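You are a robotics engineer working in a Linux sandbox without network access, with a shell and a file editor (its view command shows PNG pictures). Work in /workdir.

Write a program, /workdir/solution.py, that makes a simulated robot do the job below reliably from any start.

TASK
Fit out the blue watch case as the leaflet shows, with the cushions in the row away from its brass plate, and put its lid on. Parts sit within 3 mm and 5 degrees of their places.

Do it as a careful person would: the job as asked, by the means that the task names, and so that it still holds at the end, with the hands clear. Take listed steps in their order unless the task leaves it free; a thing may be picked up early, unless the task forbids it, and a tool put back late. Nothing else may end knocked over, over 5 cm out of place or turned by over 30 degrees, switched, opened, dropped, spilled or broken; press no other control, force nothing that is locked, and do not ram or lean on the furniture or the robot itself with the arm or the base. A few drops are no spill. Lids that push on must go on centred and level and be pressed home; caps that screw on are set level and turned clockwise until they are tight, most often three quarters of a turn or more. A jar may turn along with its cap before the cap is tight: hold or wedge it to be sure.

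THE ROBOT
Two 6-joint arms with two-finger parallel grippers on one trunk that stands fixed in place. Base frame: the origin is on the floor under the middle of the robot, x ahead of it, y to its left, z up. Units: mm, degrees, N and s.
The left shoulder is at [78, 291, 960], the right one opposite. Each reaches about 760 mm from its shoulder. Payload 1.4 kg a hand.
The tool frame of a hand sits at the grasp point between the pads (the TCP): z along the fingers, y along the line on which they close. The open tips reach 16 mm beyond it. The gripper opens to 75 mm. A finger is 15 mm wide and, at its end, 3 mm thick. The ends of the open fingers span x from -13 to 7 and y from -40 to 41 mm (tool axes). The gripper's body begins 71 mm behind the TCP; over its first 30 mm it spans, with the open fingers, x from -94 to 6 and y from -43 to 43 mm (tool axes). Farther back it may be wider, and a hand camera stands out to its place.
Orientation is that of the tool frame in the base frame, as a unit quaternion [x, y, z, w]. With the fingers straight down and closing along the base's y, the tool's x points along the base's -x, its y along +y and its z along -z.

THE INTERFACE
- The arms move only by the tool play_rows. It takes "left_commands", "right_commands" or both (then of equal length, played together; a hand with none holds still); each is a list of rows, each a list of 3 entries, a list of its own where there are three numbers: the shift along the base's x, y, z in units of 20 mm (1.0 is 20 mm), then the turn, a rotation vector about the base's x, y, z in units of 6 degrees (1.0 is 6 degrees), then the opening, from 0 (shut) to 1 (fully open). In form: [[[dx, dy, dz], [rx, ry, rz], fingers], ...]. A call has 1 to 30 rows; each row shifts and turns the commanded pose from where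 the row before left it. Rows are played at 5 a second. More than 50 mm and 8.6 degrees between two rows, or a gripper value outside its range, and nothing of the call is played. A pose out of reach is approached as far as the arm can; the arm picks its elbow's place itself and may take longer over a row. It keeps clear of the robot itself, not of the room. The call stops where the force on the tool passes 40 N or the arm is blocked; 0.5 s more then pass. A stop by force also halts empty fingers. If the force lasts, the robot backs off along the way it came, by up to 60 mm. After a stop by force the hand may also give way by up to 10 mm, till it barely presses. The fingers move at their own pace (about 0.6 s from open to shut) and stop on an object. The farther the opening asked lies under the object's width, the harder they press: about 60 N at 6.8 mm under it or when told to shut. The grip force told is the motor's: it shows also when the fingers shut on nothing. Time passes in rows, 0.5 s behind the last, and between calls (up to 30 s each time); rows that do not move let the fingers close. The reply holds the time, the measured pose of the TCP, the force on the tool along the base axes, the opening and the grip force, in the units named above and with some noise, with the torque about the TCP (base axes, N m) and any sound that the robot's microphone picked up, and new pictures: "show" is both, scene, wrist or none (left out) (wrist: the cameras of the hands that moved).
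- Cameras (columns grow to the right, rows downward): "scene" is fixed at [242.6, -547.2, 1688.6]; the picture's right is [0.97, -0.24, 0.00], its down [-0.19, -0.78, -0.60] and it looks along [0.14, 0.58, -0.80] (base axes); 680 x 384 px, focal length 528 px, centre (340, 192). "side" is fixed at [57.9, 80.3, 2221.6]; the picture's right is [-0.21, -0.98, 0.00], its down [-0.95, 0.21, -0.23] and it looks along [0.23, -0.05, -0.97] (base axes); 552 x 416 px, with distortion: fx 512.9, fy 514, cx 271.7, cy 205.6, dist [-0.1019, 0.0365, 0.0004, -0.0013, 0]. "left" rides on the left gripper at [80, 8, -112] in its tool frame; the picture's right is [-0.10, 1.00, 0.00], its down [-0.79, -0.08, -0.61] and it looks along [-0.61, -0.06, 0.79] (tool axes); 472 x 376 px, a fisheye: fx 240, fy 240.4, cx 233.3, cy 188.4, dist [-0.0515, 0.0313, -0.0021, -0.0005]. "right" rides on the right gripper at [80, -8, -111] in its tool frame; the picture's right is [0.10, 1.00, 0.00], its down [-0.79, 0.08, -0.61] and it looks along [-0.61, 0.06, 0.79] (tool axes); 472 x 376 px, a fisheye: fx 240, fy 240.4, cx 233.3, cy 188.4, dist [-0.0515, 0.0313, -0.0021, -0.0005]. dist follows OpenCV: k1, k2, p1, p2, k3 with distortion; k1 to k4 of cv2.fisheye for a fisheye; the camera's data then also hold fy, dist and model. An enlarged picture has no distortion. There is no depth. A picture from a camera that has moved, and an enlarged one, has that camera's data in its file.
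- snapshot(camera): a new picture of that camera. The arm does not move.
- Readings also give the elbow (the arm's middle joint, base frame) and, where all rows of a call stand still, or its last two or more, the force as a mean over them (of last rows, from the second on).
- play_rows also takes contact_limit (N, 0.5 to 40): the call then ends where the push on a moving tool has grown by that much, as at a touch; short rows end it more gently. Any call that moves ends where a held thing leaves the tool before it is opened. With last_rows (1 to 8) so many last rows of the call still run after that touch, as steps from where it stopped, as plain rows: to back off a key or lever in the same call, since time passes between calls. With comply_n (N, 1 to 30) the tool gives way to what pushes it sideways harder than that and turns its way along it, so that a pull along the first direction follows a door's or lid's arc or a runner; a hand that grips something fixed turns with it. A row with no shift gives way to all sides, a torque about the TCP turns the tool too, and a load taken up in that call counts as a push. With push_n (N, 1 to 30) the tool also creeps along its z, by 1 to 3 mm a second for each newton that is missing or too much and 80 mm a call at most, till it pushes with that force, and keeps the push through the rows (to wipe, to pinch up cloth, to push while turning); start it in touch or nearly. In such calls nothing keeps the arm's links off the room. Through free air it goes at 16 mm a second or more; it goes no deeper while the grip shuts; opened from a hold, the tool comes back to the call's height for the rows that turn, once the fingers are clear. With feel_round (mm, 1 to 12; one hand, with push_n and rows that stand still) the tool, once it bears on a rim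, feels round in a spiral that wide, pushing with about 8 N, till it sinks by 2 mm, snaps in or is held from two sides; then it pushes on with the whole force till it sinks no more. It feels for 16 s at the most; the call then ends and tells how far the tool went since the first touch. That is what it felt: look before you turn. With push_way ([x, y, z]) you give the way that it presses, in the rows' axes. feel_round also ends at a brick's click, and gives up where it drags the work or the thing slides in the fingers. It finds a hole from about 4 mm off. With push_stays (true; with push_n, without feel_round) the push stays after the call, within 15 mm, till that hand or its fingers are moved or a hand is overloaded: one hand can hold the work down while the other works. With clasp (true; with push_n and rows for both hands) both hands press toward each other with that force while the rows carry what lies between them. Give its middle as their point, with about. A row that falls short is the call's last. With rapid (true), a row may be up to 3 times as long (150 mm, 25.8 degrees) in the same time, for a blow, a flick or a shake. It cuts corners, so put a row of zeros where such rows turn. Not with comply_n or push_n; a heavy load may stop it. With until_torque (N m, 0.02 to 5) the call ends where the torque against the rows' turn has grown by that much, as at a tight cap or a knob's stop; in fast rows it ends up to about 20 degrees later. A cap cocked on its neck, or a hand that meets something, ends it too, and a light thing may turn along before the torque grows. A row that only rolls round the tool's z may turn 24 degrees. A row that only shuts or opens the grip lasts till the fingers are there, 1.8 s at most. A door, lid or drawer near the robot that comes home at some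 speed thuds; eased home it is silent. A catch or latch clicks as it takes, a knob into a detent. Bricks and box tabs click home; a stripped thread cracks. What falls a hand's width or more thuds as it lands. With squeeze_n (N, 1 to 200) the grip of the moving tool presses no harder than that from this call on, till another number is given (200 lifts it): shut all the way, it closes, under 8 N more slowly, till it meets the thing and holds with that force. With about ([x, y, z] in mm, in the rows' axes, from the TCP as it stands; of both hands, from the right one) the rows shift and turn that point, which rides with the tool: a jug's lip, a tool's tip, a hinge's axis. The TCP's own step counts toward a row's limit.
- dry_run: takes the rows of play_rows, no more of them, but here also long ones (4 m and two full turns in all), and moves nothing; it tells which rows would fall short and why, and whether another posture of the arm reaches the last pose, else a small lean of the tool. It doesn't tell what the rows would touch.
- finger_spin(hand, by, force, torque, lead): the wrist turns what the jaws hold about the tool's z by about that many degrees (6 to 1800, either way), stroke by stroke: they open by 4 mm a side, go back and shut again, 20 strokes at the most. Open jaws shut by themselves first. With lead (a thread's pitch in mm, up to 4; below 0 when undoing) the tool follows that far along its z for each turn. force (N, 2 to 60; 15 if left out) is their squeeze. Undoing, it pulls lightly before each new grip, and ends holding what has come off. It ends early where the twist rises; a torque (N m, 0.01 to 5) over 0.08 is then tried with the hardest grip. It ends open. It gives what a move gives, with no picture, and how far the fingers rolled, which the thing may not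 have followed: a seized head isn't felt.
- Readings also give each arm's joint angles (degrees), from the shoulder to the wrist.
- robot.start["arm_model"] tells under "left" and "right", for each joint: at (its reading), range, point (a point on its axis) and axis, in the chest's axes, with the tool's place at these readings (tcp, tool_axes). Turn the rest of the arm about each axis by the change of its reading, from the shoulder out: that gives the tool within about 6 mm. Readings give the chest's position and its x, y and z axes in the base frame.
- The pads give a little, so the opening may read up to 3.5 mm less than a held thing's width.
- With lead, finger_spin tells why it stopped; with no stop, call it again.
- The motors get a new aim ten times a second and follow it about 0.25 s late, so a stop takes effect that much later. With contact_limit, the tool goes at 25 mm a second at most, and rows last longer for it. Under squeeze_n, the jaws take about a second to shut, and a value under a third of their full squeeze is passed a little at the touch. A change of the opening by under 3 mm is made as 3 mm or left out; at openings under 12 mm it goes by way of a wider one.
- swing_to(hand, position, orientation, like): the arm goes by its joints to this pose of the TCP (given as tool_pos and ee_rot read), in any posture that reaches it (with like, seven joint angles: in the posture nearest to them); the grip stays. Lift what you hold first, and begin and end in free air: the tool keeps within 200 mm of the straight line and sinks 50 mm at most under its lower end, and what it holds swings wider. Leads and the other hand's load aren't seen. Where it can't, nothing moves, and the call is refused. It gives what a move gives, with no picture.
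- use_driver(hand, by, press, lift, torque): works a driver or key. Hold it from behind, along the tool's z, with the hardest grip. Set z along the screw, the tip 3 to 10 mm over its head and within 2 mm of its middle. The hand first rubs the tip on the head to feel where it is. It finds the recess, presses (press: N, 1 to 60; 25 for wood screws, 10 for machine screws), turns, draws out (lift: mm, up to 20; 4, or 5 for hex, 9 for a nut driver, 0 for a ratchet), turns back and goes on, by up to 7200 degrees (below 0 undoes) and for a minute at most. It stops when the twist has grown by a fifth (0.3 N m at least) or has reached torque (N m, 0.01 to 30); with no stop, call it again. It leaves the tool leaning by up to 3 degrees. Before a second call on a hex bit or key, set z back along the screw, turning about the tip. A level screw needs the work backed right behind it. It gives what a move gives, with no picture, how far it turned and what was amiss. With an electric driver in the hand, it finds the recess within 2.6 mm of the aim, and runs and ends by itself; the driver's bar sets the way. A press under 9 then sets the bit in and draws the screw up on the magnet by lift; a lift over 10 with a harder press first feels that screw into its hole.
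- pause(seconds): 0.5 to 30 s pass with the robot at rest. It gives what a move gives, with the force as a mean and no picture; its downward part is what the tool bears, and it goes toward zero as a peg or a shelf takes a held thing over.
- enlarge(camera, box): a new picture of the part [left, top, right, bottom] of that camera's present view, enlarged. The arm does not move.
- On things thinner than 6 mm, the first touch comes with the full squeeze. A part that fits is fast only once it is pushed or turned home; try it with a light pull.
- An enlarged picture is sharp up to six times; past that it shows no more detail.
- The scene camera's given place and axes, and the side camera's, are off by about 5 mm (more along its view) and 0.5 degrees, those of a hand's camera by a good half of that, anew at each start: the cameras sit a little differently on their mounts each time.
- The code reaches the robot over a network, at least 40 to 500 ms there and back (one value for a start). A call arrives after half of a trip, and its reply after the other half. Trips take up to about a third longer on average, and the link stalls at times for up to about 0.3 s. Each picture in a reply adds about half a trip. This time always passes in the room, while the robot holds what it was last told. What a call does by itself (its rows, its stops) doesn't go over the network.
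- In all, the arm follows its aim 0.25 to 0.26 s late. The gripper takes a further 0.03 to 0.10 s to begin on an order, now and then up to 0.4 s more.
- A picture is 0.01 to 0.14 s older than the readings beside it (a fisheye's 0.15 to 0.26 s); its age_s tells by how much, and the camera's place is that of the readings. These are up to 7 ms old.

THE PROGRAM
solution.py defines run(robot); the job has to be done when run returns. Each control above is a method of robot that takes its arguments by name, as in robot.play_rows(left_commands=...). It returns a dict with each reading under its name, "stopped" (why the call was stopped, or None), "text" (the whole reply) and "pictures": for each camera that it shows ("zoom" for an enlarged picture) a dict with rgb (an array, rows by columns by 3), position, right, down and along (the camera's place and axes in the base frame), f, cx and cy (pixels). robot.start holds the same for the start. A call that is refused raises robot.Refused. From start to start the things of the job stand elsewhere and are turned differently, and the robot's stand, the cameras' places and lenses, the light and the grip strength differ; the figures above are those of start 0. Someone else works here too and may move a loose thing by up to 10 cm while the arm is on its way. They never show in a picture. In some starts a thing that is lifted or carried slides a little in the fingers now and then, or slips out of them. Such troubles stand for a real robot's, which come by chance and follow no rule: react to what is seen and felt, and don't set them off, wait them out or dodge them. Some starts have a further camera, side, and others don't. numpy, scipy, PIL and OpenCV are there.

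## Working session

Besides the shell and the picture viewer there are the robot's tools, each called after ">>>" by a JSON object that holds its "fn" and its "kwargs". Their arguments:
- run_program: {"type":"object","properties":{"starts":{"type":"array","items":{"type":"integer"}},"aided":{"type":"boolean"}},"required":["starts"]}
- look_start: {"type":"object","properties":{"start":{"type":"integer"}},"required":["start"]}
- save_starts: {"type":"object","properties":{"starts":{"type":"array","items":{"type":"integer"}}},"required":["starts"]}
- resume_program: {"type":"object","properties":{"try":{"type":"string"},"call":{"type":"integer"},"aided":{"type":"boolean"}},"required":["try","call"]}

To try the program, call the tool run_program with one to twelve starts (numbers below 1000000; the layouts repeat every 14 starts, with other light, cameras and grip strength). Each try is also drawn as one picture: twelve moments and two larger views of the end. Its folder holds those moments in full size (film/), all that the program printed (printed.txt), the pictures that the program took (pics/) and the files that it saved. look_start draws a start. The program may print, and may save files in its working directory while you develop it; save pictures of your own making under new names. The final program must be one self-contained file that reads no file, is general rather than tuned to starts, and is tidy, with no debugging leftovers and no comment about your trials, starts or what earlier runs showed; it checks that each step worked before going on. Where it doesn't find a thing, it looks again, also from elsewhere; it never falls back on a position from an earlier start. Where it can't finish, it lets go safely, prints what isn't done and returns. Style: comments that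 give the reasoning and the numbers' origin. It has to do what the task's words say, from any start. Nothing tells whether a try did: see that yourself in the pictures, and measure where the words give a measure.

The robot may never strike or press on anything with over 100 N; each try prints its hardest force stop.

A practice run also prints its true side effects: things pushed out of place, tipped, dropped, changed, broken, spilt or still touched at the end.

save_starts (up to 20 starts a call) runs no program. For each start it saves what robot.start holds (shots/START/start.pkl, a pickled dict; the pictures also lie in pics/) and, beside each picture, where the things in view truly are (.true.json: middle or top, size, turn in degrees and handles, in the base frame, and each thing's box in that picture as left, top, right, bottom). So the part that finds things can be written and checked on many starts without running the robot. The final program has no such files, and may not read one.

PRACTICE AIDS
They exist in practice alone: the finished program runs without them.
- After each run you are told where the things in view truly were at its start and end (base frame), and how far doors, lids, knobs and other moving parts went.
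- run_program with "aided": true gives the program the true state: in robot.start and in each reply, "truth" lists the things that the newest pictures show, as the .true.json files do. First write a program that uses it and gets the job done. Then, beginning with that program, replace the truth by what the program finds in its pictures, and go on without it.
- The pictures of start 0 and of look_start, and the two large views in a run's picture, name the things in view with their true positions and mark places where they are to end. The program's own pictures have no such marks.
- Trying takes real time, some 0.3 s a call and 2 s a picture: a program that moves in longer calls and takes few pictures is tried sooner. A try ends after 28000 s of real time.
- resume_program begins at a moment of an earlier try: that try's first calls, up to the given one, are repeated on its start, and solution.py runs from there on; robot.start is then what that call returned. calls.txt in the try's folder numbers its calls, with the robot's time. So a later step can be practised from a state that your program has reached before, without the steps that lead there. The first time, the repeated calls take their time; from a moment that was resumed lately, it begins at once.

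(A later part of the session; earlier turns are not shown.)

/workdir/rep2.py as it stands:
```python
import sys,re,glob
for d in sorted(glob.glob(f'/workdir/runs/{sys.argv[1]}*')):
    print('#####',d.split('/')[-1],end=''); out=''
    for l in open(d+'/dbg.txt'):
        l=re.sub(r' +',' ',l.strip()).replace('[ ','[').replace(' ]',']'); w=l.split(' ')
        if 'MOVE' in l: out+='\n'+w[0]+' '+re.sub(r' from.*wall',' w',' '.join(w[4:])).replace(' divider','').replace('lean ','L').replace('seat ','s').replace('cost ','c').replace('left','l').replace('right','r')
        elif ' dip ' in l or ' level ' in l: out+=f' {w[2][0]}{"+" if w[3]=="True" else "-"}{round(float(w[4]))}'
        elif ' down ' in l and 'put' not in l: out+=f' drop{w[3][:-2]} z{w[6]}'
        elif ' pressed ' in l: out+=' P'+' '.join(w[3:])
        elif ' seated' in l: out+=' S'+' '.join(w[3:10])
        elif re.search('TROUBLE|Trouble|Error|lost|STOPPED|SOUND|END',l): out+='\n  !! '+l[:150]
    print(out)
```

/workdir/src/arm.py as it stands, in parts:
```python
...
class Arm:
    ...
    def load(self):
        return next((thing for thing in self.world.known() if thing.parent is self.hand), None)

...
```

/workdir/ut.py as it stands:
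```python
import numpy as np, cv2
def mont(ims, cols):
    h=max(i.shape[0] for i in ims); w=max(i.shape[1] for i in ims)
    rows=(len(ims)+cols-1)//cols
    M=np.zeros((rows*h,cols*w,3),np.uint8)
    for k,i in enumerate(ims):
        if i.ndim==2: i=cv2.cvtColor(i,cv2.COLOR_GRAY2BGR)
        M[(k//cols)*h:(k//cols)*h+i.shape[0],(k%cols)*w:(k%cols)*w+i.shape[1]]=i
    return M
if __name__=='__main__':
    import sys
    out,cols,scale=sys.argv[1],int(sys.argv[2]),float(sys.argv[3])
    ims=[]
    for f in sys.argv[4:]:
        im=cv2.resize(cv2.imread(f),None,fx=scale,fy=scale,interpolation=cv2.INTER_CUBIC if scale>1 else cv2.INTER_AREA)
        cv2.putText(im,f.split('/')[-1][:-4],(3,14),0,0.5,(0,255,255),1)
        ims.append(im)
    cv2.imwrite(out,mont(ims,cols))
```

>>> {"fn": "run_program", "kwargs": {"starts": [2,4,5,9]}}

```text
start 2: the program ran to its end; ended at 1218 s after 761 calls; force stops 0; side effects: case lid is still touched; picture: runs/017_start2/film.png
truly, at the start (base frame, mm): watch case middle [545.0, 114.0, 758.0], turned -89.0 degrees; long divider middle [447.0, 154.0, 762.0], turned -91.0 degrees; short divider middle [415.0, 154.0, 762.0], turned -91.0 degrees; short divider middle [383.0, 155.0, 762.0], turned -91.0 degrees; short divider middle [351.0, 155.0, 762.0], turned -91.0 degrees; watch cushion middle [492.0, -57.0, 761.0], turned 99.0 degrees; watch cushion middle [720.0, -190.0, 761.0], turned -82.0 degrees; watch cushion middle [628.0, -76.0, 761.0], turned -93.0 degrees; watch cushion middle [479.0, -243.0, 761.0], turned -119.0 degrees; ring roll middle [640.0, -245.0, 760.0], turned -19.0 degrees; ring roll middle [451.0, -129.0, 760.0], turned 175.0 degrees; ring roll middle [569.0, -198.0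, 760.0], turned -94.0 degrees; cufflink pad middle [344.0, -58.0, 760.0], turned -177.0 degrees; stud coffer middle [333.0, -246.0, 761.0], turned 16.0 degrees; case lid middle [541.0, 407.0, 767.0], turned -4.0 degrees; divider holder middle [399.0, 154.0, 749.0], turned -91.0 degrees
truly, at the end (base frame, mm): watch case middle [541.0, 109.0, 758.0], turned -89.0 degrees; long divider middle [541.0, 109.0, 760.0], turned -89.0 degrees; short divider middle [541.0, 109.0, 760.0], turned 1.0 degrees; short divider middle [540.0, 169.0, 760.0], turned 1.0 degrees; watch cushion middle [570.0, 201.0, 767.0], turned 92.0 degrees; watch cushion middle [573.0, 18.0, 767.0], turned -89.0 degrees; watch cushion middle [572.0, 78.0, 767.0], turned 91.0 degrees; ring roll middle [509.0, 198.0, 766.0], turned 91.0 degrees; ring roll middle [509.0, 217.0, 766.0], turned -89.0 degrees; ring roll middle [509.0, 180.0, 766.0], turned 91.0 degrees; cufflink pad middle [511.0, 139.0, 766.0], turned 91.0 degrees; stud coffer middle [513.0, 18.0, 767.0], turned 1.0 degrees; case lid middle [541.0, 109.0, 802.0], turned -89.0 degrees; divider holder middle [399.0, 154.0, 749.0], turned -91.0 degrees; watch case leaflet middle [801.0, 95.0, 873.0], turned -85.0 degrees
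Traceback (most recent call last):
  File "solution.py", line 1599, in run
    job.run()
    ~~~~~~~^^
  File "solution.py", line 1522, in run
    self.seat(arm, move)
    ~~~~~~~~~^^^^^^^^^^^
  File "solution.py", line 1472, in seat
    fitting.level(move.goal[2, 3] + (drop or -3))
    ~~~~~~~~~~~~~^^^^^^^^^^^^^^^^^^^^^^^^^^^^^^^^
  File "solution.py", line 1313, in level
    raise Trouble(f'the {self.thing.kind} would not come level')
<run_path>.Trouble: the lid would not come level

start 4: the program ran to its end; ended at 1347 s after 789 calls; force stops 0; side effects: case lid is still touched; picture: runs/017_start4/film.png
truly, at the start (base frame, mm): watch case middle [521.0, 208.0, 758.0], turned -101.0 degrees; long divider middle [367.0, 223.0, 762.0], turned -96.0 degrees; short divider middle [335.0, 226.0, 762.0], turned -96.0 degrees; short divider middle [303.0, 230.0, 762.0], turned -96.0 degrees; short divider middle [272.0, 233.0, 762.0], turned -96.0 degrees; watch cushion middle [472.0, -166.0, 761.0], turned 14.0 degrees; watch cushion middle [308.0, -23.0, 761.0], turned 1.0 degrees; watch cushion middle [580.0, -147.0, 761.0], turned -15.0 degrees; watch cushion middle [702.0, -46.0, 761.0], turned 158.0 degrees; ring roll middle [295.0, 68.0, 760.0], turned -151.0 degrees; ring roll middle [565.0, 13.0, 760.0], turned 92.0 degrees; ring roll middle [578.0, -59.0, 760.0], turned -11.0 degrees; cufflink pad middle [431.0, 17.0, 760.0], turned -13.0 degrees; stud coffer middle [432.0, -73.0, 761.0], turned -74.0 degrees; case lid middle [450.0, 498.0, 767.0], turned 151.0 degrees; divider holder middle [319.0, 228.0, 749.0], turned -96.0 degrees
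truly, at the end (base frame, mm): watch case middle [515.0, 199.0, 758.0], turned -100.0 degrees; long divider middle [516.0, 199.0, 760.0], turned -100.0 degrees; short divider middle [526.0, 257.0, 760.0], turned 170.0 degrees; short divider middle [516.0, 198.0, 760.0], turned 170.0 degrees; short divider middle [505.0, 140.0, 760.0], turned -10.0 degrees; watch cushion middle [551.0, 226.0, 767.0], turned 80.0 degrees; watch cushion middle [561.0, 281.0, 767.0], turned 81.0 degrees; watch cushion middle [540.0, 163.0, 767.0], turned 81.0 degrees; watch cushion middle [530.0, 107.0, 767.0], turned 78.0 degrees; ring roll middle [506.0, 311.0, 766.0], turned -100.0 degrees; ring roll middle [499.0, 276.0, 766.0], turned 80.0 degrees; ring roll middle [503.0, 293.0, 766.0], turned 80.0 degrees; cufflink pad middle [491.0, 233.0, 766.0], turned 80.0 degrees; stud coffer middle [470.0, 116.0, 767.0], turned -10.0 degrees; case lid middle [515.0, 199.0, 803.0], turned 80.0 degrees; divider holder middle [321.0, 228.0, 749.0], turned -96.0 degrees
Traceback (most recent call last):
  File "solution.py", line 1599, in run
    job.run()
    ~~~~~~~^^
  File "solution.py", line 1522, in run
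    self.seat(arm, move)
    ~~~~~~~~~^^^^^^^^^^^
  File "solution.py", line 1472, in seat
    fitting.level(move.goal[2, 3] + (drop or -3))
    ~~~~~~~~~~~~~^^^^^^^^^^^^^^^^^^^^^^^^^^^^^^^^
  File "solution.py", line 1313, in level
    raise Trouble(f'the {self.thing.kind} would not come level')
<run_path>.Trouble: the lid would not come level

start 5: the program ran to its end; ended at 1172 s after 664 calls; force stops 0; side effects: case pad is still touched; picture: runs/017_start5/film.png
truly, at the start (base frame, mm): watch case middle [593.0, 111.0, 758.0], turned -90.0 degrees; long divider middle [483.0, 108.0, 762.0], turned -96.0 degrees; short divider middle [451.0, 112.0, 762.0], turned -96.0 degrees; short divider middle [419.0, 115.0, 762.0], turned -96.0 degrees; short divider middle [387.0, 118.0, 762.0], turned -96.0 degrees; watch cushion middle [546.0, -63.0, 761.0], turned -9.0 degrees; watch cushion middle [463.0, -127.0, 761.0], turned -143.0 degrees; watch cushion middle [675.0, -96.0, 761.0], turned 152.0 degrees; watch cushion middle [673.0, -191.0, 761.0], turned 176.0 degrees; ring roll middle [410.0, -247.0, 760.0], turned -41.0 degrees; ring roll middle [535.0, -138.0, 760.0], turned -13.0 degrees; ring roll middle [651.0, -269.0, 760.0], turned -65.0 degrees; cufflink pad middle [413.0, -40.0, 760.0], turned -153.0 degrees; stud coffer middle [491.0, -230.0, 761.0], turned 148.0 degrees; case lid middle [541.0, 408.0, 767.0], turned 29.0 degrees; divider holder middle [435.0, 113.0, 749.0], turned -96.0 degrees
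truly, at the end (base frame, mm): watch case middle [580.0, 171.0, 758.0], turned -76.0 degrees; long divider middle [580.0, 171.0, 760.0], turned -76.0 degrees; short divider middle [566.0, 229.0, 760.0], turned 14.0 degrees; short divider middle [580.0, 171.0, 760.0], turned 14.0 degrees; short divider middle [595.0, 113.0, 760.0], turned 14.0 degrees; watch cushion middle [602.0, 206.0, 767.0], turned 103.0 degrees; watch cushion middle [588.0, 264.0, 767.0], turned -77.0 degrees; watch cushion middle [632.0, 88.0, 767.0], turned 104.0 degrees; watch cushion middle [616.0, 149.0, 767.0], turned -77.0 degrees; ring roll middle [525.0, 269.0, 766.0], turned -76.0 degrees; ring roll middle [534.0, 234.0, 766.0], turned -77.0 degrees; ring roll middle [529.0, 251.0, 766.0], turned -76.0 degrees; cufflink pad middle [538.0, 200.0, 800.0], turned -166.0 degrees; stud coffer middle [491.0, -230.0, 761.0], turned 148.0 degrees; case lid middle [541.0, 408.0, 767.0], turned 29.0 degrees; divider holder middle [432.0, 113.0, 749.0], turned -96.0 degrees
Traceback (most recent call last):
  File "solution.py", line 1599, in run
    job.run()
    ~~~~~~~^^
  File "solution.py", line 1522, in run
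    self.seat(arm, move)
    ~~~~~~~~~^^^^^^^^^^^
  File "solution.py", line 1472, in seat
    fitting.level(move.goal[2, 3] + (drop or -3))
    ~~~~~~~~~~~~~^^^^^^^^^^^^^^^^^^^^^^^^^^^^^^^^
  File "solution.py", line 1313, in level
    raise Trouble(f'the {self.thing.kind} would not come level')
<run_path>.Trouble: the pad would not come level

start 9: the program ran to its end; ended at 1248 s after 742 calls; force stops 1, the hardest at 40 N; side effects: case lid is still touched; picture: runs/017_start9/film.png
truly, at the start (base frame, mm): watch case middle [569.0, 21.0, 758.0], turned -94.0 degrees; long divider middle [423.0, 56.0, 762.0], turned -103.0 degrees; short divider middle [392.0, 63.0, 762.0], turned -103.0 degrees; short divider middle [361.0, 71.0, 762.0], turned -103.0 degrees; short divider middle [329.0, 78.0, 762.0], turned -103.0 degrees; watch cushion middle [479.0, -155.0, 761.0], turned -82.0 degrees; watch cushion middle [370.0, -341.0, 761.0], turned 172.0 degrees; watch cushion middle [621.0, -164.0, 761.0], turned 144.0 degrees; watch cushion middle [568.0, -253.0, 761.0], turned -85.0 degrees; ring roll middle [375.0, -182.0, 760.0], turned -78.0 degrees; ring roll middle [564.0, -346.0, 760.0], turned -30.0 degrees; ring roll middle [664.0, -342.0, 760.0], turned 129.0 degrees; cufflink pad middle [336.0, -96.0, 760.0], turned 18.0 degrees; stud coffer middle [370.0, -247.0, 761.0], turned -14.0 degrees; case lid middle [485.0, 311.0, 767.0], turned 21.0 degrees; divider holder middle [376.0, 67.0, 749.0], turned -103.0 degrees
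truly, at the end (base frame, mm): watch case middle [532.0, 50.0, 758.0], turned -94.0 degrees; long divider middle [533.0, 49.0, 760.0], turned -94.0 degrees; short divider middle [537.0, 110.0, 760.0], turned -4.0 degrees; short divider middle [533.0, 50.0, 760.0], turned -4.0 degrees; short divider middle [528.0, -11.0, 760.0], turned -4.0 degrees; watch cushion middle [570.0, 134.0, 767.0], turned -95.0 degrees; watch cushion middle [565.0, 76.0, 767.0], turned 84.0 degrees; watch cushion middle [560.0, 18.0, 767.0], turned 86.0 degrees; watch cushion middle [556.0, -41.0, 767.0], turned -94.0 degrees; ring roll middle [511.0, 159.0, 766.0], turned -95.0 degrees; ring roll middle [508.0, 123.0, 766.0], turned 86.0 degrees; ring roll middle [509.0, 141.0, 766.0], turned 86.0 degrees; cufflink pad middle [506.0, 82.0, 766.0], turned -95.0 degrees; stud coffer middle [497.0, -39.0, 767.0], turned -94.0 degrees; case lid middle [534.0, 49.0, 796.0], turned -94.0 degrees; divider holder middle [374.0, 68.0, 749.0], turned -103.0 degrees
^^^^^^^^^^^^^
  File "solution.py", line 1441, in let_go
    arm.set_fingers(max(width + 6, 16))
    ~~~~~~~~~~~~~~~^^^^^^^^^^^^^^^^^^^^
  File "solution.py", line 1168, in set_fingers
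    self.play(np.zeros((2, 6)), **({'squeeze_n': squeeze} if squeeze else {}))
    ~~~~~~~~~^^^^^^^^^^^^^^^^^^^^^^^^^^^^^^^^^^^^^^^^^^^^^^^^^^^^^^^^^^^^^^^^^
  File "solution.py", line 1124, in play
    raise Trouble(reply['stopped'])
<run_path>.Trouble: stopped in row 1 (left hand): the force on the tool passed its limit at 40 N (the readings are from after the stop); the commanded pose is now the measured one
```

```bash
cd /workdir; python3 rep2.py 017
```

```text
##### 017_start2
  !! 7 13.9 lost case [602.6 174.5 740.]
  !! 21 39.1 lost coffer [336.9 -250.7 740.]
35 long l L20 s0 c0.43 w 96 d-35 d+24 l+26 drop0 z-0.4 S[-0.1 1.6 -0.4 -0.7 -0.2 -1.1] (0.59,
92 short l L20 s1 c0.45 w 230 d+23 l+21 drop0 z0.1 S[-0.1 -0.1 0.4 0.1 1.1 -0.2] (0.69,
138 short l L28 s2 c0.53 w 331 d+23 l+24 drop0 z-0.1 S[0.3 -0.3 -0.2 -0.1 0.3 -0.1] (0.84,
185 short l L28 s3 c0.59 w 448 d-35 d+21 l+24 drop0 z-0.3 S[0. -0.4 -0.1 0. 0.3 0.1] (0.82,
242 cushion l L35 s4 c1.09 w 593 d+26 l+21 drop10 z11.1 S[-1.1 -0.3 -0.3 -0.3 -0.3 0.4] (0.9,
276 cushion r L10 sNone c2.56 w 674
296 cushion l L20 s5 c0.15 w 721 d+25 l+20 drop7 z8.4 S[-0.3 -0.6 0.3 1.9 -0. 0.2] (0.91,
331 cushion r L42 sNone c3.89 w 821
350 cushion l L28 s6 c0.53 w 873 d+27 l+20 drop11 z11.3 S[1.7 -0.5 -0.4 0.7 0.6 -0.2] (0.83,
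384 cushion r L54 sNone c8.46 w 974
403 cushion l L35 s7 c1.09 w 1025 d+25 l+20 drop12 z13.6 S[1.6 -0.5 -0.8 0.2 0.5 0.3] (0.81,
439 roll l L35 s8 c3.24 w 1129 d+29 l+23 drop14 z14.5 S[0.2 -0.5 -0.1 0.1 2.7 0.1] (0.93,
477 roll r L20 sNone c3.29 w 1227
497 roll l L10 s9 c0.63 w 1272 d+28 l+22 drop8 z7.9 S[0.4 -0.8 1.1 0.4 0.1 -0.2] (0.9,
538 roll r L35 sNone c5.76 w 1389
557 roll l L10 s10 c2.13 w 1437 d+28 l+26 drop20 z19.4 S[0.1 -0.1 -0.4 0.2 0.1 -0.3] (0.86,
595 pad l L10 s11 c0.88 w 1540 d+29 l+22 drop10 z11.2 S[-0.3 0.5 -0.2 0.3 -0.1 -0.1] (0.84,
636 coffer r L28 s12 c2.98 w 1656 d+29 l+24 drop18 z18.3 S[-0.2 -1.2 1.3 -0.1 1. -0.3] (0.93,
677 lid l L28 s13 c0.72 w 1767 d+29 l-40 l-42 l-41 l-34 l-36 l-31
  !! raise Trouble(f'the {self.thing.kind} would not come level')
  !! <run_path>.Trouble: the lid would not come level
  !! 761 1218.0 END wall 2041
##### 017_start4
16 long l L10 s0 c0.05 w 47 d+25 l+23 drop0 z0.8 S[-0.3 1.6 -0.8 -0.8 -0.3 -1.2] (0.59,
64 short l L20 s1 c0.39 w 189 d-36 d+24 l+23 drop0 z0.5 S[-0.1 -0.3 0.6 0.3 0.7 -0.4] (0.49,
121 short l L20 s2 c0.49 w 329 d+22 l+23 drop0 z-0.7 S[-0.6 -0.2 0.2 0.2 1.3 -0.1] (0.63,
168 short l L28 s3 c0.53 w 455 d+25 l+21 drop0 z0.2 S[-0.6 -0.1 0.4 -0. 1.1 -0.1] (0.63,
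215 cushion l L20 s4 c0.13 w 584 d+24 l+20 drop8 z7.7 S[0.9 -1. 0.8 1.5 0.4 1.1] (0.93,
249 cushion r L10 sNone c2.53 w 673
270 cushion l L20 s5 c0.13 w 723 d+26 l+19 drop7 z7.7 S[-1.9 -1.1 0.3 1.7 -0.8 0.8] (0.94,
307 cushion r L28 sNone c3.24 w 821
327 cushion l L20 s6 c0.13 w 876 d+27 l+20 drop10 z10.6 S[0.8 -1. 0.4 1.7 0.2 1.1] (0.94,
361 cushion r L54 sNone c8.08 w 979
382 cushion l L20 s7 c0.13 w 1037 d+25 l+20 drop5 z6. S[-1.8 -1.1 0.2 2. -0.5 -2.3] (0.94,
418 roll l L10 s8 c0.88 w 1148 d+28 l+21 drop9 z9.4 S[0.1 -0.9 0.5 -0.1 -0.1 -0.5] (0.9,
475 roll l L35 s9 c2.97 w 1279
  !! 494 849.9 lost roll [570.1 8.9 739.8] d+29 l-34 l-34 l+21 drop11 z11.8 S[0.2 -1.2 0.3 0.1 0.2 -0.2] (0.98,
544 roll r L35 sNone c5.34 w 1498
563 roll l L10 s10 c2.13 w 1542 d+28 l+25 drop19 z18.7 S[0.1 0.3 0.3 -0.1 0.1 0.2] (0.95,
621 pad l L10 s11 c1.13 w 1679 d+28 l+21 drop12 z13.5 S[0.1 -0.6 0.8 0.4 0.2 -0.] (0.79,
662 coffer l L28 s12 c2.65 w 1810 d+27 l+28 drop22 z22. S[-0.5 -1.3 1.4 0.3 -0.1 -0.1] (0.89,
700 lid l L10 s13 c0.1 w 1919 d+31 l-30 l-34 l-31 l-43 l-34 l-32
  !! raise Trouble(f'the {self.thing.kind} would not come level')
  !! <run_path>.Trouble: the lid would not come level
  !! 789 1346.6 END wall 2249
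##### 017_start5
18 case l L10 sNone c-14.8 w 62
33 long l L28 s0 c1.09 w 106 d+24 l+24 drop0 z-1.4 S[-0.2 -0.2 -0.7 0.1 -0.3 0.1] (0.82,
81 short l L28 s1 c0.53 w 217 d+25 l+21 drop0 z-0.5 S[-0. -0.2 -0.1 0.1 -0.1 -0.4] (0.79,
128 short l L28 s2 c0.53 w 339 d+22 l+25 drop0 z-0.2 S[0. -0.3 -0. 0.2 -0.2 -0.1] (0.82,
174 short l L35 s3 c1.12 w 456 d-34 d+23 l+24 drop0 z-0.4 S[0.1 -0.4 -0.2 -0. 0. 0.1] (0.87,
232 cushion l L28 s4 c0.79 w 606 d+25 l+21 drop11 z12.6 S[1.4 -0.6 -0.3 0.3 0.2 -0.3] (0.81,
266 cushion r L28 sNone c2.91 w 687
285 cushion l L28 s5 c0.53 w 739 d+24 l+21 drop12 z11.7 S[1.1 -1.1 -0. 2.3 0.3 -0.7] (0.93,
320 cushion r L35 sNone c4.95 w 838
339 cushion l L35 s6 c1.22 w 891 d+26 l+21 drop6 z7.3 S[-0. -0.2 -0.9 -0.1 -0.2 -0.6] (0.79,
376 cushion r L54 sNone c6.32 w 1008
395 cushion l L42 s7 c2.14 w 1068 d+24 l+21 drop12 z13.7 S[2.2 -0.8 -0.6 2.2 1.2 -0.5] (0.76,
429 roll r L20 sNone c3.82 w 1169
448 roll l L20 s8 c1.13 w 1219 d+28 l+23 drop12 z12.3 S[0.7 -0.5 0. 0.1 2.1 -0.2] (0.99,
489 roll r L20 sNone c3.2 w 1338
509 roll l L10 s9 c0.63 w 1386 d+29 l+21 drop6 z6.2 S[0.5 -0.1 0.1 -0.1 0.3 -0.1] (0.88,
552 roll r L35 sNone c5.69 w 1515
571 roll l L10 s10 c2.26 w 1553 d+28 l+25 drop18 z17.5 S[0.3 -0.3 -1. -0. 0.2 0.] (0.92,
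608 pad l L10 s11 c1.26 w 1656 d+30 l-44 l-47 l-47 l-48 l-48 l-47
  !! raise Trouble(f'the {self.thing.kind} would not come level')
  !! <run_path>.Trouble: the pad would not come level
  !! 664 1172.2 END wall 1823
##### 017_start9
  !! 20 39.4 lost coffer [365. -251.8 740.]
35 case r L28 sNone c-11.7 w 98
49 long l L28 s0 c0.93 w 134 d+23 l+23 drop0 z-0.4 S[-0.3 1.7 -0.2 0.1 -0.5 0.] (0.41,
97 short l L28 s1 c0.53 w 248 d+24 l+22 drop0 z0.1 S[-0.4 -0.1 0.5 -0.2 1. -0.3] (0.63,
144 short l L28 s2 c0.53 w 358 d-35 d+23 l+24 drop0 z-0.8 S[-0.4 -0.2 0.4 -0.1 0.9 -0.2] (0.78,
200 short l L35 s3 c1.09 w 501 d+20 l+23 drop0 z-0.3 S[-0.2 -0.2 0.5 -0.3 0.6 0.1] (0.66,
248 cushion r L10 sNone c2.41 w 624
268 cushion l L20 s4 c0.13 w 674 d+25 l+20 drop9 z6. S[1.8 -0.8 0.7 1.6 0.8 -0.] (0.93,
305 cushion r L10 sNone c3.11 w 767
325 cushion l L28 s5 c0.54 w 826 d+26 l+22 drop5 z6.3 S[0.4 -0.6 0. 1.9 -0.1 -0.5] (0.83,
362 cushion r L42 s6 c2.11 w 939 d+28 l+21 drop10 z10.3 S[-0.9 -0.7 -0.7 0.2 -0.1 0.] (0.84,
396 cushion r L28 s7 c0.53 w 1042 d+25 l+21 drop6 z6.4 S[-1.2 -0.6 -0.2 0.9 -0.7 0.3] (0.84,
432 roll r L10 sNone c3.23 w 1148
451 roll l L10 s8 c0.88 w 1186 d+28 l+22 drop9 z9.5 S[0.4 -1.2 1.5 0.1 5.7 0.4] (0.91,
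492 roll r L20 sNone c3.58 w 1297
512 roll l L20 s9 c0.88 w 1348 d+28 l+22 drop7 z7.2 S[0.4 -0.4 0.2 0.2 0.6 0.2] (0.94,
554 roll r L48 sNone c6.64 w 1469
574 roll l L10 s10 c2.26 w 1518 d+26 l+24 drop18 z17.9 S[0.3 -0.3 -1. 0. 0.2 0.3] (0.9,
611 pad l L10 s11 c0.88 w 1607 d+29 l-44 l+21 drop11 z11.9 S[-0.2 0.8 -0.2 0.4 -0.5 0.2] (0.83,
659 coffer r L20 s12 c2.13 w 1746 d+30 l+25 drop17 z18.2 S[0.2 -0.4 1.1 -0.4 0.4 -0.] (0.87,
700 lid l L35 s13 c1.27 w 1862 d+30 l+29 drop0 z-0.6 P[23.8 24.4 -3.8 4.2 -6.6 0.] [15.2 0. 0.1]
  !! 742 1247.9 STOPPED stopped in row 1 (left hand): the force on the tool passed its limit at 40 N (the readings are from after the stop); the commanded 
  !! raise Trouble(reply['stopped'])
  !! <run_path>.Trouble: stopped in row 1 (left hand): the force on the tool passed its limit at 40 N (the readings are from after the stop); the commanded
  !! 742 1247.9 END wall 1992
```

```bash
cd /workdir && f() { awk -v a=$2 -v b=$3 '$1>=a && $1<=b' runs/$1/dbg.txt | sed -E 's/ +/ /g; s/\[ /[/g; s/ \]/]/g; s/^ //' | cut -d' ' -f1,3- ; }; f 017_start5 608 640; echo; f 017_start9 700 742; echo;  f 017_start2 677 722
```

```text
608 seated [0.3 -0.3 -1. -0. 0.2 0.] (0.92, 24.01)
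608 checkpoint 
608 === MOVE pad left lean 10 seat 11 cost 1.26 from [400.7 -41.3 740.7] to [-30. -30. 6.] wall 1656
613 grip error [0.3 -1. 1.5 -0.2 -0.5 -0.3]
616 gap 54.3 55 in hand [-1.2 0.1 -1.4 -0.1 0.2 -0.]
624 step (46.86, -3.0, 1.0) h 47.2 63.2 R 0.7 [0.39, 0.04, 0.01] low [0.3 0.2] high [0.5 0.1]
625 step (43.71, -3.0, 1.0) h 45.8 62.0 R 0.8 [0.33, 0.04, 0.05] low [0.5 1.] high [0.6 0.8]
626 step (40.57, -3.0, 1.0) h 41.7 58.2 R 1.0 [0.88, 0.01, 0.01] low [0.6 0.8] high [0.6 0.7]
627 step (37.43, -3.0, 1.0) h 40.4 57.0 R 0.4 [0.36, -0.01, 0.0] low [0.3 1.5] high [0.3 1.3]
628 step (34.29, -3.0, 1.0) h 35.2 51.4 R 0.6 [0.42, 0.02, 0.02] low [-0.1 -0.1] high [-0. -0.2]
629 step (31.14, -3.0, 1.0) h 32.9 48.9 R 0.7 [0.4, -0.03, 0.03] low [0.7 -0.] high [0.8 -0.2]
630 step (28.0, -3.0, 1.0) h 29.7 45.9 R 0.9 [0.7, -0.02, -0.01] low [0.6 1.4] high [0.6 1.2]
630 dip True 29.65 0.0 -3
631 step (28.0, -1.17, 1.0) h 24.8 40.7 R 0.5 [0.23, -0.01, 0.03] low [0.4 0.1] high [0.3 0.2]
632 step (28.0, 0.67, 1.0) h 23.9 40.0 R 0.6 [0.37, 0.01, -0.03] low [1.3 2.3] high [1.2 2.3]
633 step (28.0, 2.5, 1.0) h 26.5 43.4 R 0.7 [0.41, 0.04, 0.01] low [1.9 3.7] high [1.6 3.7]
637 step (27.14, 2.5, 0.86) h 32.5 47.2 R 0.9 [0.62, 0.01, -0.03] low [-0.5 1.3] high [-0.4 1.]
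638 step (26.29, 2.5, 0.71) h 31.8 44.0 R 2.9 [2.53, 0.0, 0.05] low [-0.2 1.3] high [-0.2 1.2]
638 level False 43.96 0.0 2.5

700 seated [0.2 -0.4 1.1 -0.4 0.4 -0.] (0.87, 47.6)
700 checkpoint 
700 === MOVE lid left lean 35 seat 13 cost 1.27 from [489.4 305.4 739.4] to [0. 0. 29.] wall 1862
707 grip error [-0.3 -0.4 0.5 0.2 -0. -0.]
710 gap 15.7 16 in hand [-0.8 -0.2 -0.5 0.3 -0.4 -0.1]
719 step (47.14, 3.0, 1.0) h 48.0 68.1 R 0.4 [-0.13, 0.01, -0.06] low [-0.6 0.7] high [0.6 -1.4]
720 step (44.29, 3.0, 1.0) h 47.0 68.1 R 0.8 [0.29, 0.03, -0.06] low [0.4 1.7] high [0.2 2.]
721 step (41.43, 3.0, 1.0) h 42.4 63.9 R 0.9 [0.18, 0.02, -0.09] low [0.2 -1.3] high [0. -1.2]
722 step (38.57, 3.0, 1.0) h 40.9 62.4 R 0.3 [0.16, 0.01, -0.01] low [0.8 -1.] high [0.6 -1.]
723 step (35.71, 3.0, 1.0) h 37.4 58.5 R 0.8 [0.24, -0.03, -0.06] low [0.7 0.5] high [0.7 0.5]
724 step (32.86, 3.0, 1.0) h 33.8 55.6 R 1.0 [0.49, -0.02, -0.06] low [0.8 1.3] high [0.9 0.9]
725 step (30.0, 3.0, 1.0) h 30.2 51.5 R 0.7 [0.31, -0.02, -0.04] low [0.6 1.] high [0.8 0.5]
725 dip True 30.19 0.0 3
726 step (30.0, 1.17, 1.0) h 28.4 48.6 R 0.4 [-0.08, 0.01, -0.06] low [-0.6 0.1] high [-0.8 0.5]
727 step (30.0, -0.67, 1.0) h 28.8 48.5 R 0.5 [0.12, 0.01, -0.05] low [-1.4 -1.] high [-1.5 -0.7]
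728 step (30.0, -2.5, 1.0) h 29.8 47.0 R 0.6 [0.06, -0.04, -0.05] low [-2.4 -2.7] high [-2.3 -2.5]
732 step (29.5, -2.5, 0.88) h 30.5 44.4 R 0.4 [-0.08, 0.04, -0.04] low [-2.6 -2.9] high [-3. -1.7]
733 step (29.0, -2.5, 0.75) h 30.3 42.6 R 0.8 [0.07, 0.09, 0.01] low [-2.3 -3.3] high [-2.7 -2.1]
734 step (28.5, -2.5, 0.62) h 29.5 40.3 R 1.1 [0.63, 0.06, 0.0] low [-1.8 -3.1] high [-2.3 -2.]
735 step (28.0, -2.5, 0.5) h 27.5 36.7 R 1.1 [0.45, 0.08, -0.02] low [-1.1 -2.1] high [-1.3 -1.7]
736 step (27.5, -2.5, 0.38) h 27.6 33.9 R 1.6 [0.83, 0.1, 0.01] low [-1. -2.3] high [-1.1 -1.9]
737 step (27.0, -2.5, 0.25) h 27.3 31.2 R 1.3 [0.72, 0.07, -0.01] low [-0.8 -1.4] high [-0.7 -1.6]
738 step (26.5, -2.5, 0.12) h 27.5 29.4 R 1.3 [0.67, 0.07, 0.03] low [-0. -1.3] high [-0.3 -0.7]
739 step (26.0, -2.5, 0.0) h 28.1 29.1 R 1.8 [1.06, 0.09, -0.02] low [1.3 2.] high [1.4 1.7]
739 level True 29.06 0.0 -2.5
740 step (26.0, -1.25, 0.0) h 27.5 29.3 R 3.9 [2.95, 0.07, -0.09] low [2.6 3.2] high [2.6 3.2]
740 down 0.0 [3.8 4.4 -0.6 0.3 -0.3 0.]
741 pressed [23.8 24.4 -3.8 4.2 -6.6 0.] [15.2 0. 0.1]
742 STOPPED stopped in row 1 (left hand): the force on the tool passed its limit at 40 N (the readings are from after the stop); the commanded pose is now the measured one
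742 Traceback (most recent call last):
742 END wall 1992

677 seated [-0.2 -1.2 1.3 -0.1 1. -0.3] (0.93, 45.33)
677 checkpoint 
677 === MOVE lid left lean 28 seat 13 cost 0.72 from [542.4 408.4 739.2] to [0. 0. 29.] wall 1767
684 grip error [-0.4 1.7 -0.7 -0.2 0. 0.]
687 gap 15.9 16 in hand [-1.6 -0.1 -2.4 0.1 0.2 -0.]
695 step (47.14, 3.0, 1.0) h 47.4 67.4 R 0.5 [0.12, 0.03, -0.03] low [0.6 -0.9] high [0.9 -1.4]
696 step (44.29, 3.0, 1.0) h 46.4 66.9 R 0.5 [0.36, 0.0, -0.02] low [0.7 0.2] high [1.1 -0.6]
697 step (41.43, 3.0, 1.0) h 43.5 64.8 R 0.4 [0.38, 0.0, 0.0] low [0.6 0.6] high [0.7 0.1]
698 step (38.57, 3.0, 1.0) h 40.6 62.3 R 0.4 [0.12, 0.02, -0.03] low [0.7 0.7] high [0.8 0.3]
699 step (35.71, 3.0, 1.0) h 38.0 58.7 R 0.6 [0.44, 0.01, -0.01] low [0.6 -0.1] high [0.5 0.]
700 step (32.86, 3.0, 1.0) h 34.4 55.6 R 0.4 [0.2, -0.02, 0.0] low [0.3 0.9] high [0.3 0.7]
701 step (30.0, 3.0, 1.0) h 29.3 49.0 R 0.7 [0.43, 0.03, -0.01] low [0.3 0.2] high [0.5 -0.1]
701 dip True 29.28 0.0 3
702 step (30.0, 1.17, 1.0) h 29.3 49.5 R 0.7 [0.36, 0.0, -0.04] low [-0.2 0.4] high [-0.1 0.2]
703 step (30.0, -0.67, 1.0) h 29.2 49.2 R 0.2 [0.07, 0.01, -0.01] low [-1. -0.1] high [-0.4 -1.2]
704 step (30.0, -2.5, 1.0) h 29.9 47.8 R 0.2 [-0.12, 0.01, -0.04] low [-2.5 -2.] high [-1.8 -3.1]
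708 step (29.5, -2.5, 0.88) h 30.0 43.7 R 0.4 [-0.09, 0.06, -0.01] low [-2.6 -3.] high [-2.7 -2.5]
709 step (29.0, -2.5, 0.75) h 30.2 42.7 R 1.1 [0.63, 0.06, 0.01] low [-2.4 -3.] high [-2.6 -2.4]
710 step (28.5, -2.5, 0.62) h 30.1 41.5 R 1.9 [1.18, 0.07, 0.05] low [-2.1 -2.8] high [-2.3 -2.3]
711 step (28.0, -2.5, 0.5) h 31.2 39.6 R 2.4 [1.78, 0.02, 0.08] low [-1.2 -2.9] high [-1.9 -1.4]
711 level False 39.61 0.0 -2.5
716 step (29.5, -3.5, 0.88) h 29.5 45.4 R 0.7 [-0.23, 0.09, 0.08] low [-1.4 -2.] high [-1.7 -1.2]
717 step (29.0, -3.5, 0.75) h 29.4 45.8 R 1.4 [0.64, 0.08, 0.06] low [-0.2 -0.5] high [-0.7 0.4]
718 step (28.5, -3.5, 0.62) h 29.6 44.0 R 1.4 [0.47, 0.1, 0.07] low [0.8 1.1] high [0.3 1.8]
719 step (28.0, -3.5, 0.5) h 29.3 42.2 R 2.7 [1.16, 0.18, 0.08] low [1.2 0.8] high [0.5 1.9]
719 level False 42.23 0.0 -3.5
```

```bash
cd /workdir && ls runs/017_start5/o06[1-3]*.jpg runs/017_start9/o07*.jpg runs/017_start2/o0{68,69,70,71}*.jpg | xargs -n1 basename | xargs
```

```text
o0682.jpg o0687.jpg o0691.jpg o0694.jpg o0706.jpg o0714.jpg o0611.jpg o0616.jpg o0620.jpg o0623.jpg o0635.jpg o0700.jpg o0705.jpg o0710.jpg o0715.jpg o0718.jpg o0730.jpg
```

```bash
cd /workdir && for s in 2 4 5 9; do grep -E "MOVE cushion.*seat [4-7]|gap|  down|seated" runs/017_start$s/dbg.txt | grep -A3 "MOVE cushion" | grep -v '^--' | sed -E 's/ +/ /g; s/\[ /[/g; s/ \]/]/g; s/^ //; s/from.*//; s/=== MOVE cushion//; s/\) *$//' | cut -d' ' -f3- | paste - - - - | cut -c1-200; done; cat runs/017_start9/printed.txt | head -5; ls runs/017_start9 | grep -v -E '^(o|ck)0'; python3 - <<'E'
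import pickle,glob,collections
cnt=collections.Counter()
for d in glob.glob('/workdir/runs/017*'):
    for c in pickle.load(open(d+'/calls.pkl','rb')):
        for l in c[3]['text'].split('\n'):
            if not l.startswith(('left_','right_','t:','chest')): cnt[l[:110]]+=1
for k,v in cnt.most_common(20): print(v,k)
E
```

```text
 left lean 35 seat 4 cost 1.09 	gap 40.5 44.0 in hand [-2.1 -1.7 -0. 0.6 0.3 0.8]	down 10.0 [0.6 2. 11.1 0.4 -0.2 0.1]	seated [-1.1 -0.3 -0.3 -0.3 -0.3 0.4] (0.9, 39.44
 left lean 20 seat 5 cost 0.15 	gap 39.4 44.0 in hand [-0.9 -1.3 -2.6 -0.4 0. -1.6]	down 7.0 [0.2 0.8 8.4 0.1 0.1 -0.]	seated [-0.3 -0.6 0.3 1.9 -0. 0.2] (0.91, 29.84
 left lean 28 seat 6 cost 0.53 	gap 39.4 44.0 in hand [-2.6 2. -4.3 -0.3 0. -0.7]	down 11.0 [0.7 1.6 11.3 0.4 -0.2 -0.1]	seated [1.7 -0.5 -0.4 0.7 0.6 -0.2] (0.83, 33.93
 left lean 35 seat 7 cost 1.09 	gap 39.4 44.0 in hand [-2.8 1.8 -2.8 -0.7 0.3 -1.4]	down 12.0 [0.6 2. 13.6 0.2 0.1 0.2]	seated [1.6 -0.5 -0.8 0.2 0.5 0.3] (0.81, 33.32
 left lean 20 seat 4 cost 0.13 	gap 39.1 44.0 in hand [-2.6 2. -1.6 -0.6 -0.2 -1.1]	down 8.0 [0.1 -0.2 7.7 -0.1 0. 0.1]	seated [0.9 -1. 0.8 1.5 0.4 1.1] (0.93, 31.52
 left lean 20 seat 5 cost 0.13 	gap 39.1 44.0 in hand [-2.1 -2.1 -1.3 0.3 -0.3 1.]	down 7.0 [-0.2 0.4 7.7 0.1 0.1 -0.1]	seated [-1.9 -1.1 0.3 1.7 -0.8 0.8] (0.94, 37.87
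 left lean 20 seat 6 cost 0.13 	gap 39.1 44.0 in hand [4.1 1.8 -4.8 0.6 0.3 1.7]	down 10.0 [-0.1 0.3 10.6 -0. -0.1 -0.]	seated [0.8 -1. 0.4 1.7 0.2 1.1] (0.94, 35.72
 left lean 20 seat 7 cost 0.13 	gap 39.5 44.0 in hand [-0.5 -2.2 -0.8 1. -0.1 2.4]	down 5.0 [0.2 0.5 6. 0.1 0.1 0.]	seated [-1.8 -1.1 0.2 2. -0.5 -2.3] (0.94, 33.42
 left lean 28 seat 4 cost 0.79 	gap 39.1 44.0 in hand [-3.7 2.3 -4.2 -1.3 0.3 -1.4]	down 11.0 [0.2 1.8 12.6 0.4 -0.1 0.1]	seated [1.4 -0.6 -0.3 0.3 0.2 -0.3] (0.81, 33.16
 left lean 28 seat 5 cost 0.53 	gap 39.1 44.0 in hand [-3.7 2.5 -5. -1.4 -0.5 -1.2]	down 12.0 [1.3 0.7 11.7 0. -0. 0.2]	seated [1.1 -1.1 -0. 2.3 0.3 -0.7] (0.93, 32.62
 left lean 35 seat 6 cost 1.22 	gap 40.7 44.0 in hand [-3.6 1.7 -0.8 -1.7 -0.1 -2.1]	down 6.0 [0.4 2.1 7.3 0.4 -0.3 0.]	seated [-0. -0.2 -0.9 -0.1 -0.2 -0.6] (0.79, 33.76
 left lean 42 seat 7 cost 2.14 	gap 39.1 44.0 in hand [-4.5 1.9 -0.4 -0.4 -0.4 -0.8]	down 12.0 [1.5 1.5 13.7 0.3 -0.4 -0.]	seated [2.2 -0.8 -0.6 2.2 1.2 -0.5] (0.76, 28.31
 left lean 20 seat 4 cost 0.13 	gap 38.9 44.0 in hand [-2.4 2.2 -3.4 -0.2 -0.2 -1.]	down 9.0 [-0.3 -0.4 6. -0.2 0. -0.1]	seated [1.8 -0.8 0.7 1.6 0.8 -0.] (0.93, 31.97
 left lean 28 seat 5 cost 0.54 	gap 40.3 44.0 in hand [-0.9 -0.6 -2. -1.2 -0.1 -2.1]	down 5.0 [0.8 3.2 6.3 0.8 -0.3 0.1]	seated [0.4 -0.6 0. 1.9 -0.1 -0.5] (0.83, 33.5
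 right lean 42 seat 6 cost 2.11 	gap 39.5 44.0 in hand [-2. -1.4 -1.7 -0.2 -0.3 -0.6]	down 10.0 [-0.4 1.4 10.3 0.1 0.2 -0.2]	seated [-0.9 -0.7 -0.7 0.2 -0.1 0.] (0.84, 35.7
 right lean 28 seat 7 cost 0.53 	gap 40.6 44.0 in hand [-1. -1.8 0.1 1.3 0.1 1.1]	down 6.0 [-0.2 1.1 6.4 -0.1 0.1 -0.1]	seated [-1.2 -0.6 -0.2 0.9 -0.7 0.3] (0.84, 33.39
^^^^^^^^^^^^^
  File "solution.py", line 1441, in let_go
    arm.set_fingers(max(width + 6, 16))
    ~~~~~~~~~~~~~~~^^^^^^^^^^^^^^^^^^^^
  File "solution.py", line 1168, in set_fingers
calls.pkl
calls.txt
dbg.txt
film
film.png
pics
printed.txt
solution.py
458 taken
243 left joints allow a turn about the tool's z of: [140.0, -100.0]
156 left joints allow a turn about the tool's z of: [50.0, -190.0]
152 left joints allow a turn about the tool's z of: [150.0, -90.0]
134 left joints allow a turn about the tool's z of: [130.0, -110.0]
109 left joints allow a turn about the tool's z of: [130.0, -100.0]
102 left joints allow a turn about the tool's z of: [140.0, -90.0]
92 left joints allow a turn about the tool's z of: [120.0, -120.0]
72 left joints allow a turn about the tool's z of: [40.0, -190.0]
71 left joints allow a turn about the tool's z of: [30.0, -210.0]
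70 left joints allow a turn about the tool's z of: [110.0, -130.0]
59 left joints allow a turn about the tool's z of: [150.0, -80.0]
53 right joints allow a turn about the tool's z of: [80.0, -150.0]
51 left joints allow a turn about the tool's z of: [110.0, -120.0]
35 left joints allow a turn about the tool's z of: [40.0, -200.0]
34 right joints allow a turn about the tool's z of: [80.0, -160.0]
32 right joints allow a turn about the tool's z of: [90.0, -150.0]
32 left joints allow a turn about the tool's z of: [100.0, -130.0]
20 right joints allow a turn about the tool's z of: [130.0, -110.0]
19 right joints allow a turn about the tool's z of: [180.0, -60.0]
```

```bash
cd /workdir && python3 ut.py v/m1.png 3 0.62 runs/017_start4/o0064.jpg runs/017_start9/o0097.jpg runs/017_start4/o0307.jpg  runs/017_start9/o0710.jpg runs/017_start9/o0730.jpg runs/017_start5/o0635.jpg
```

```text
(no output)
```

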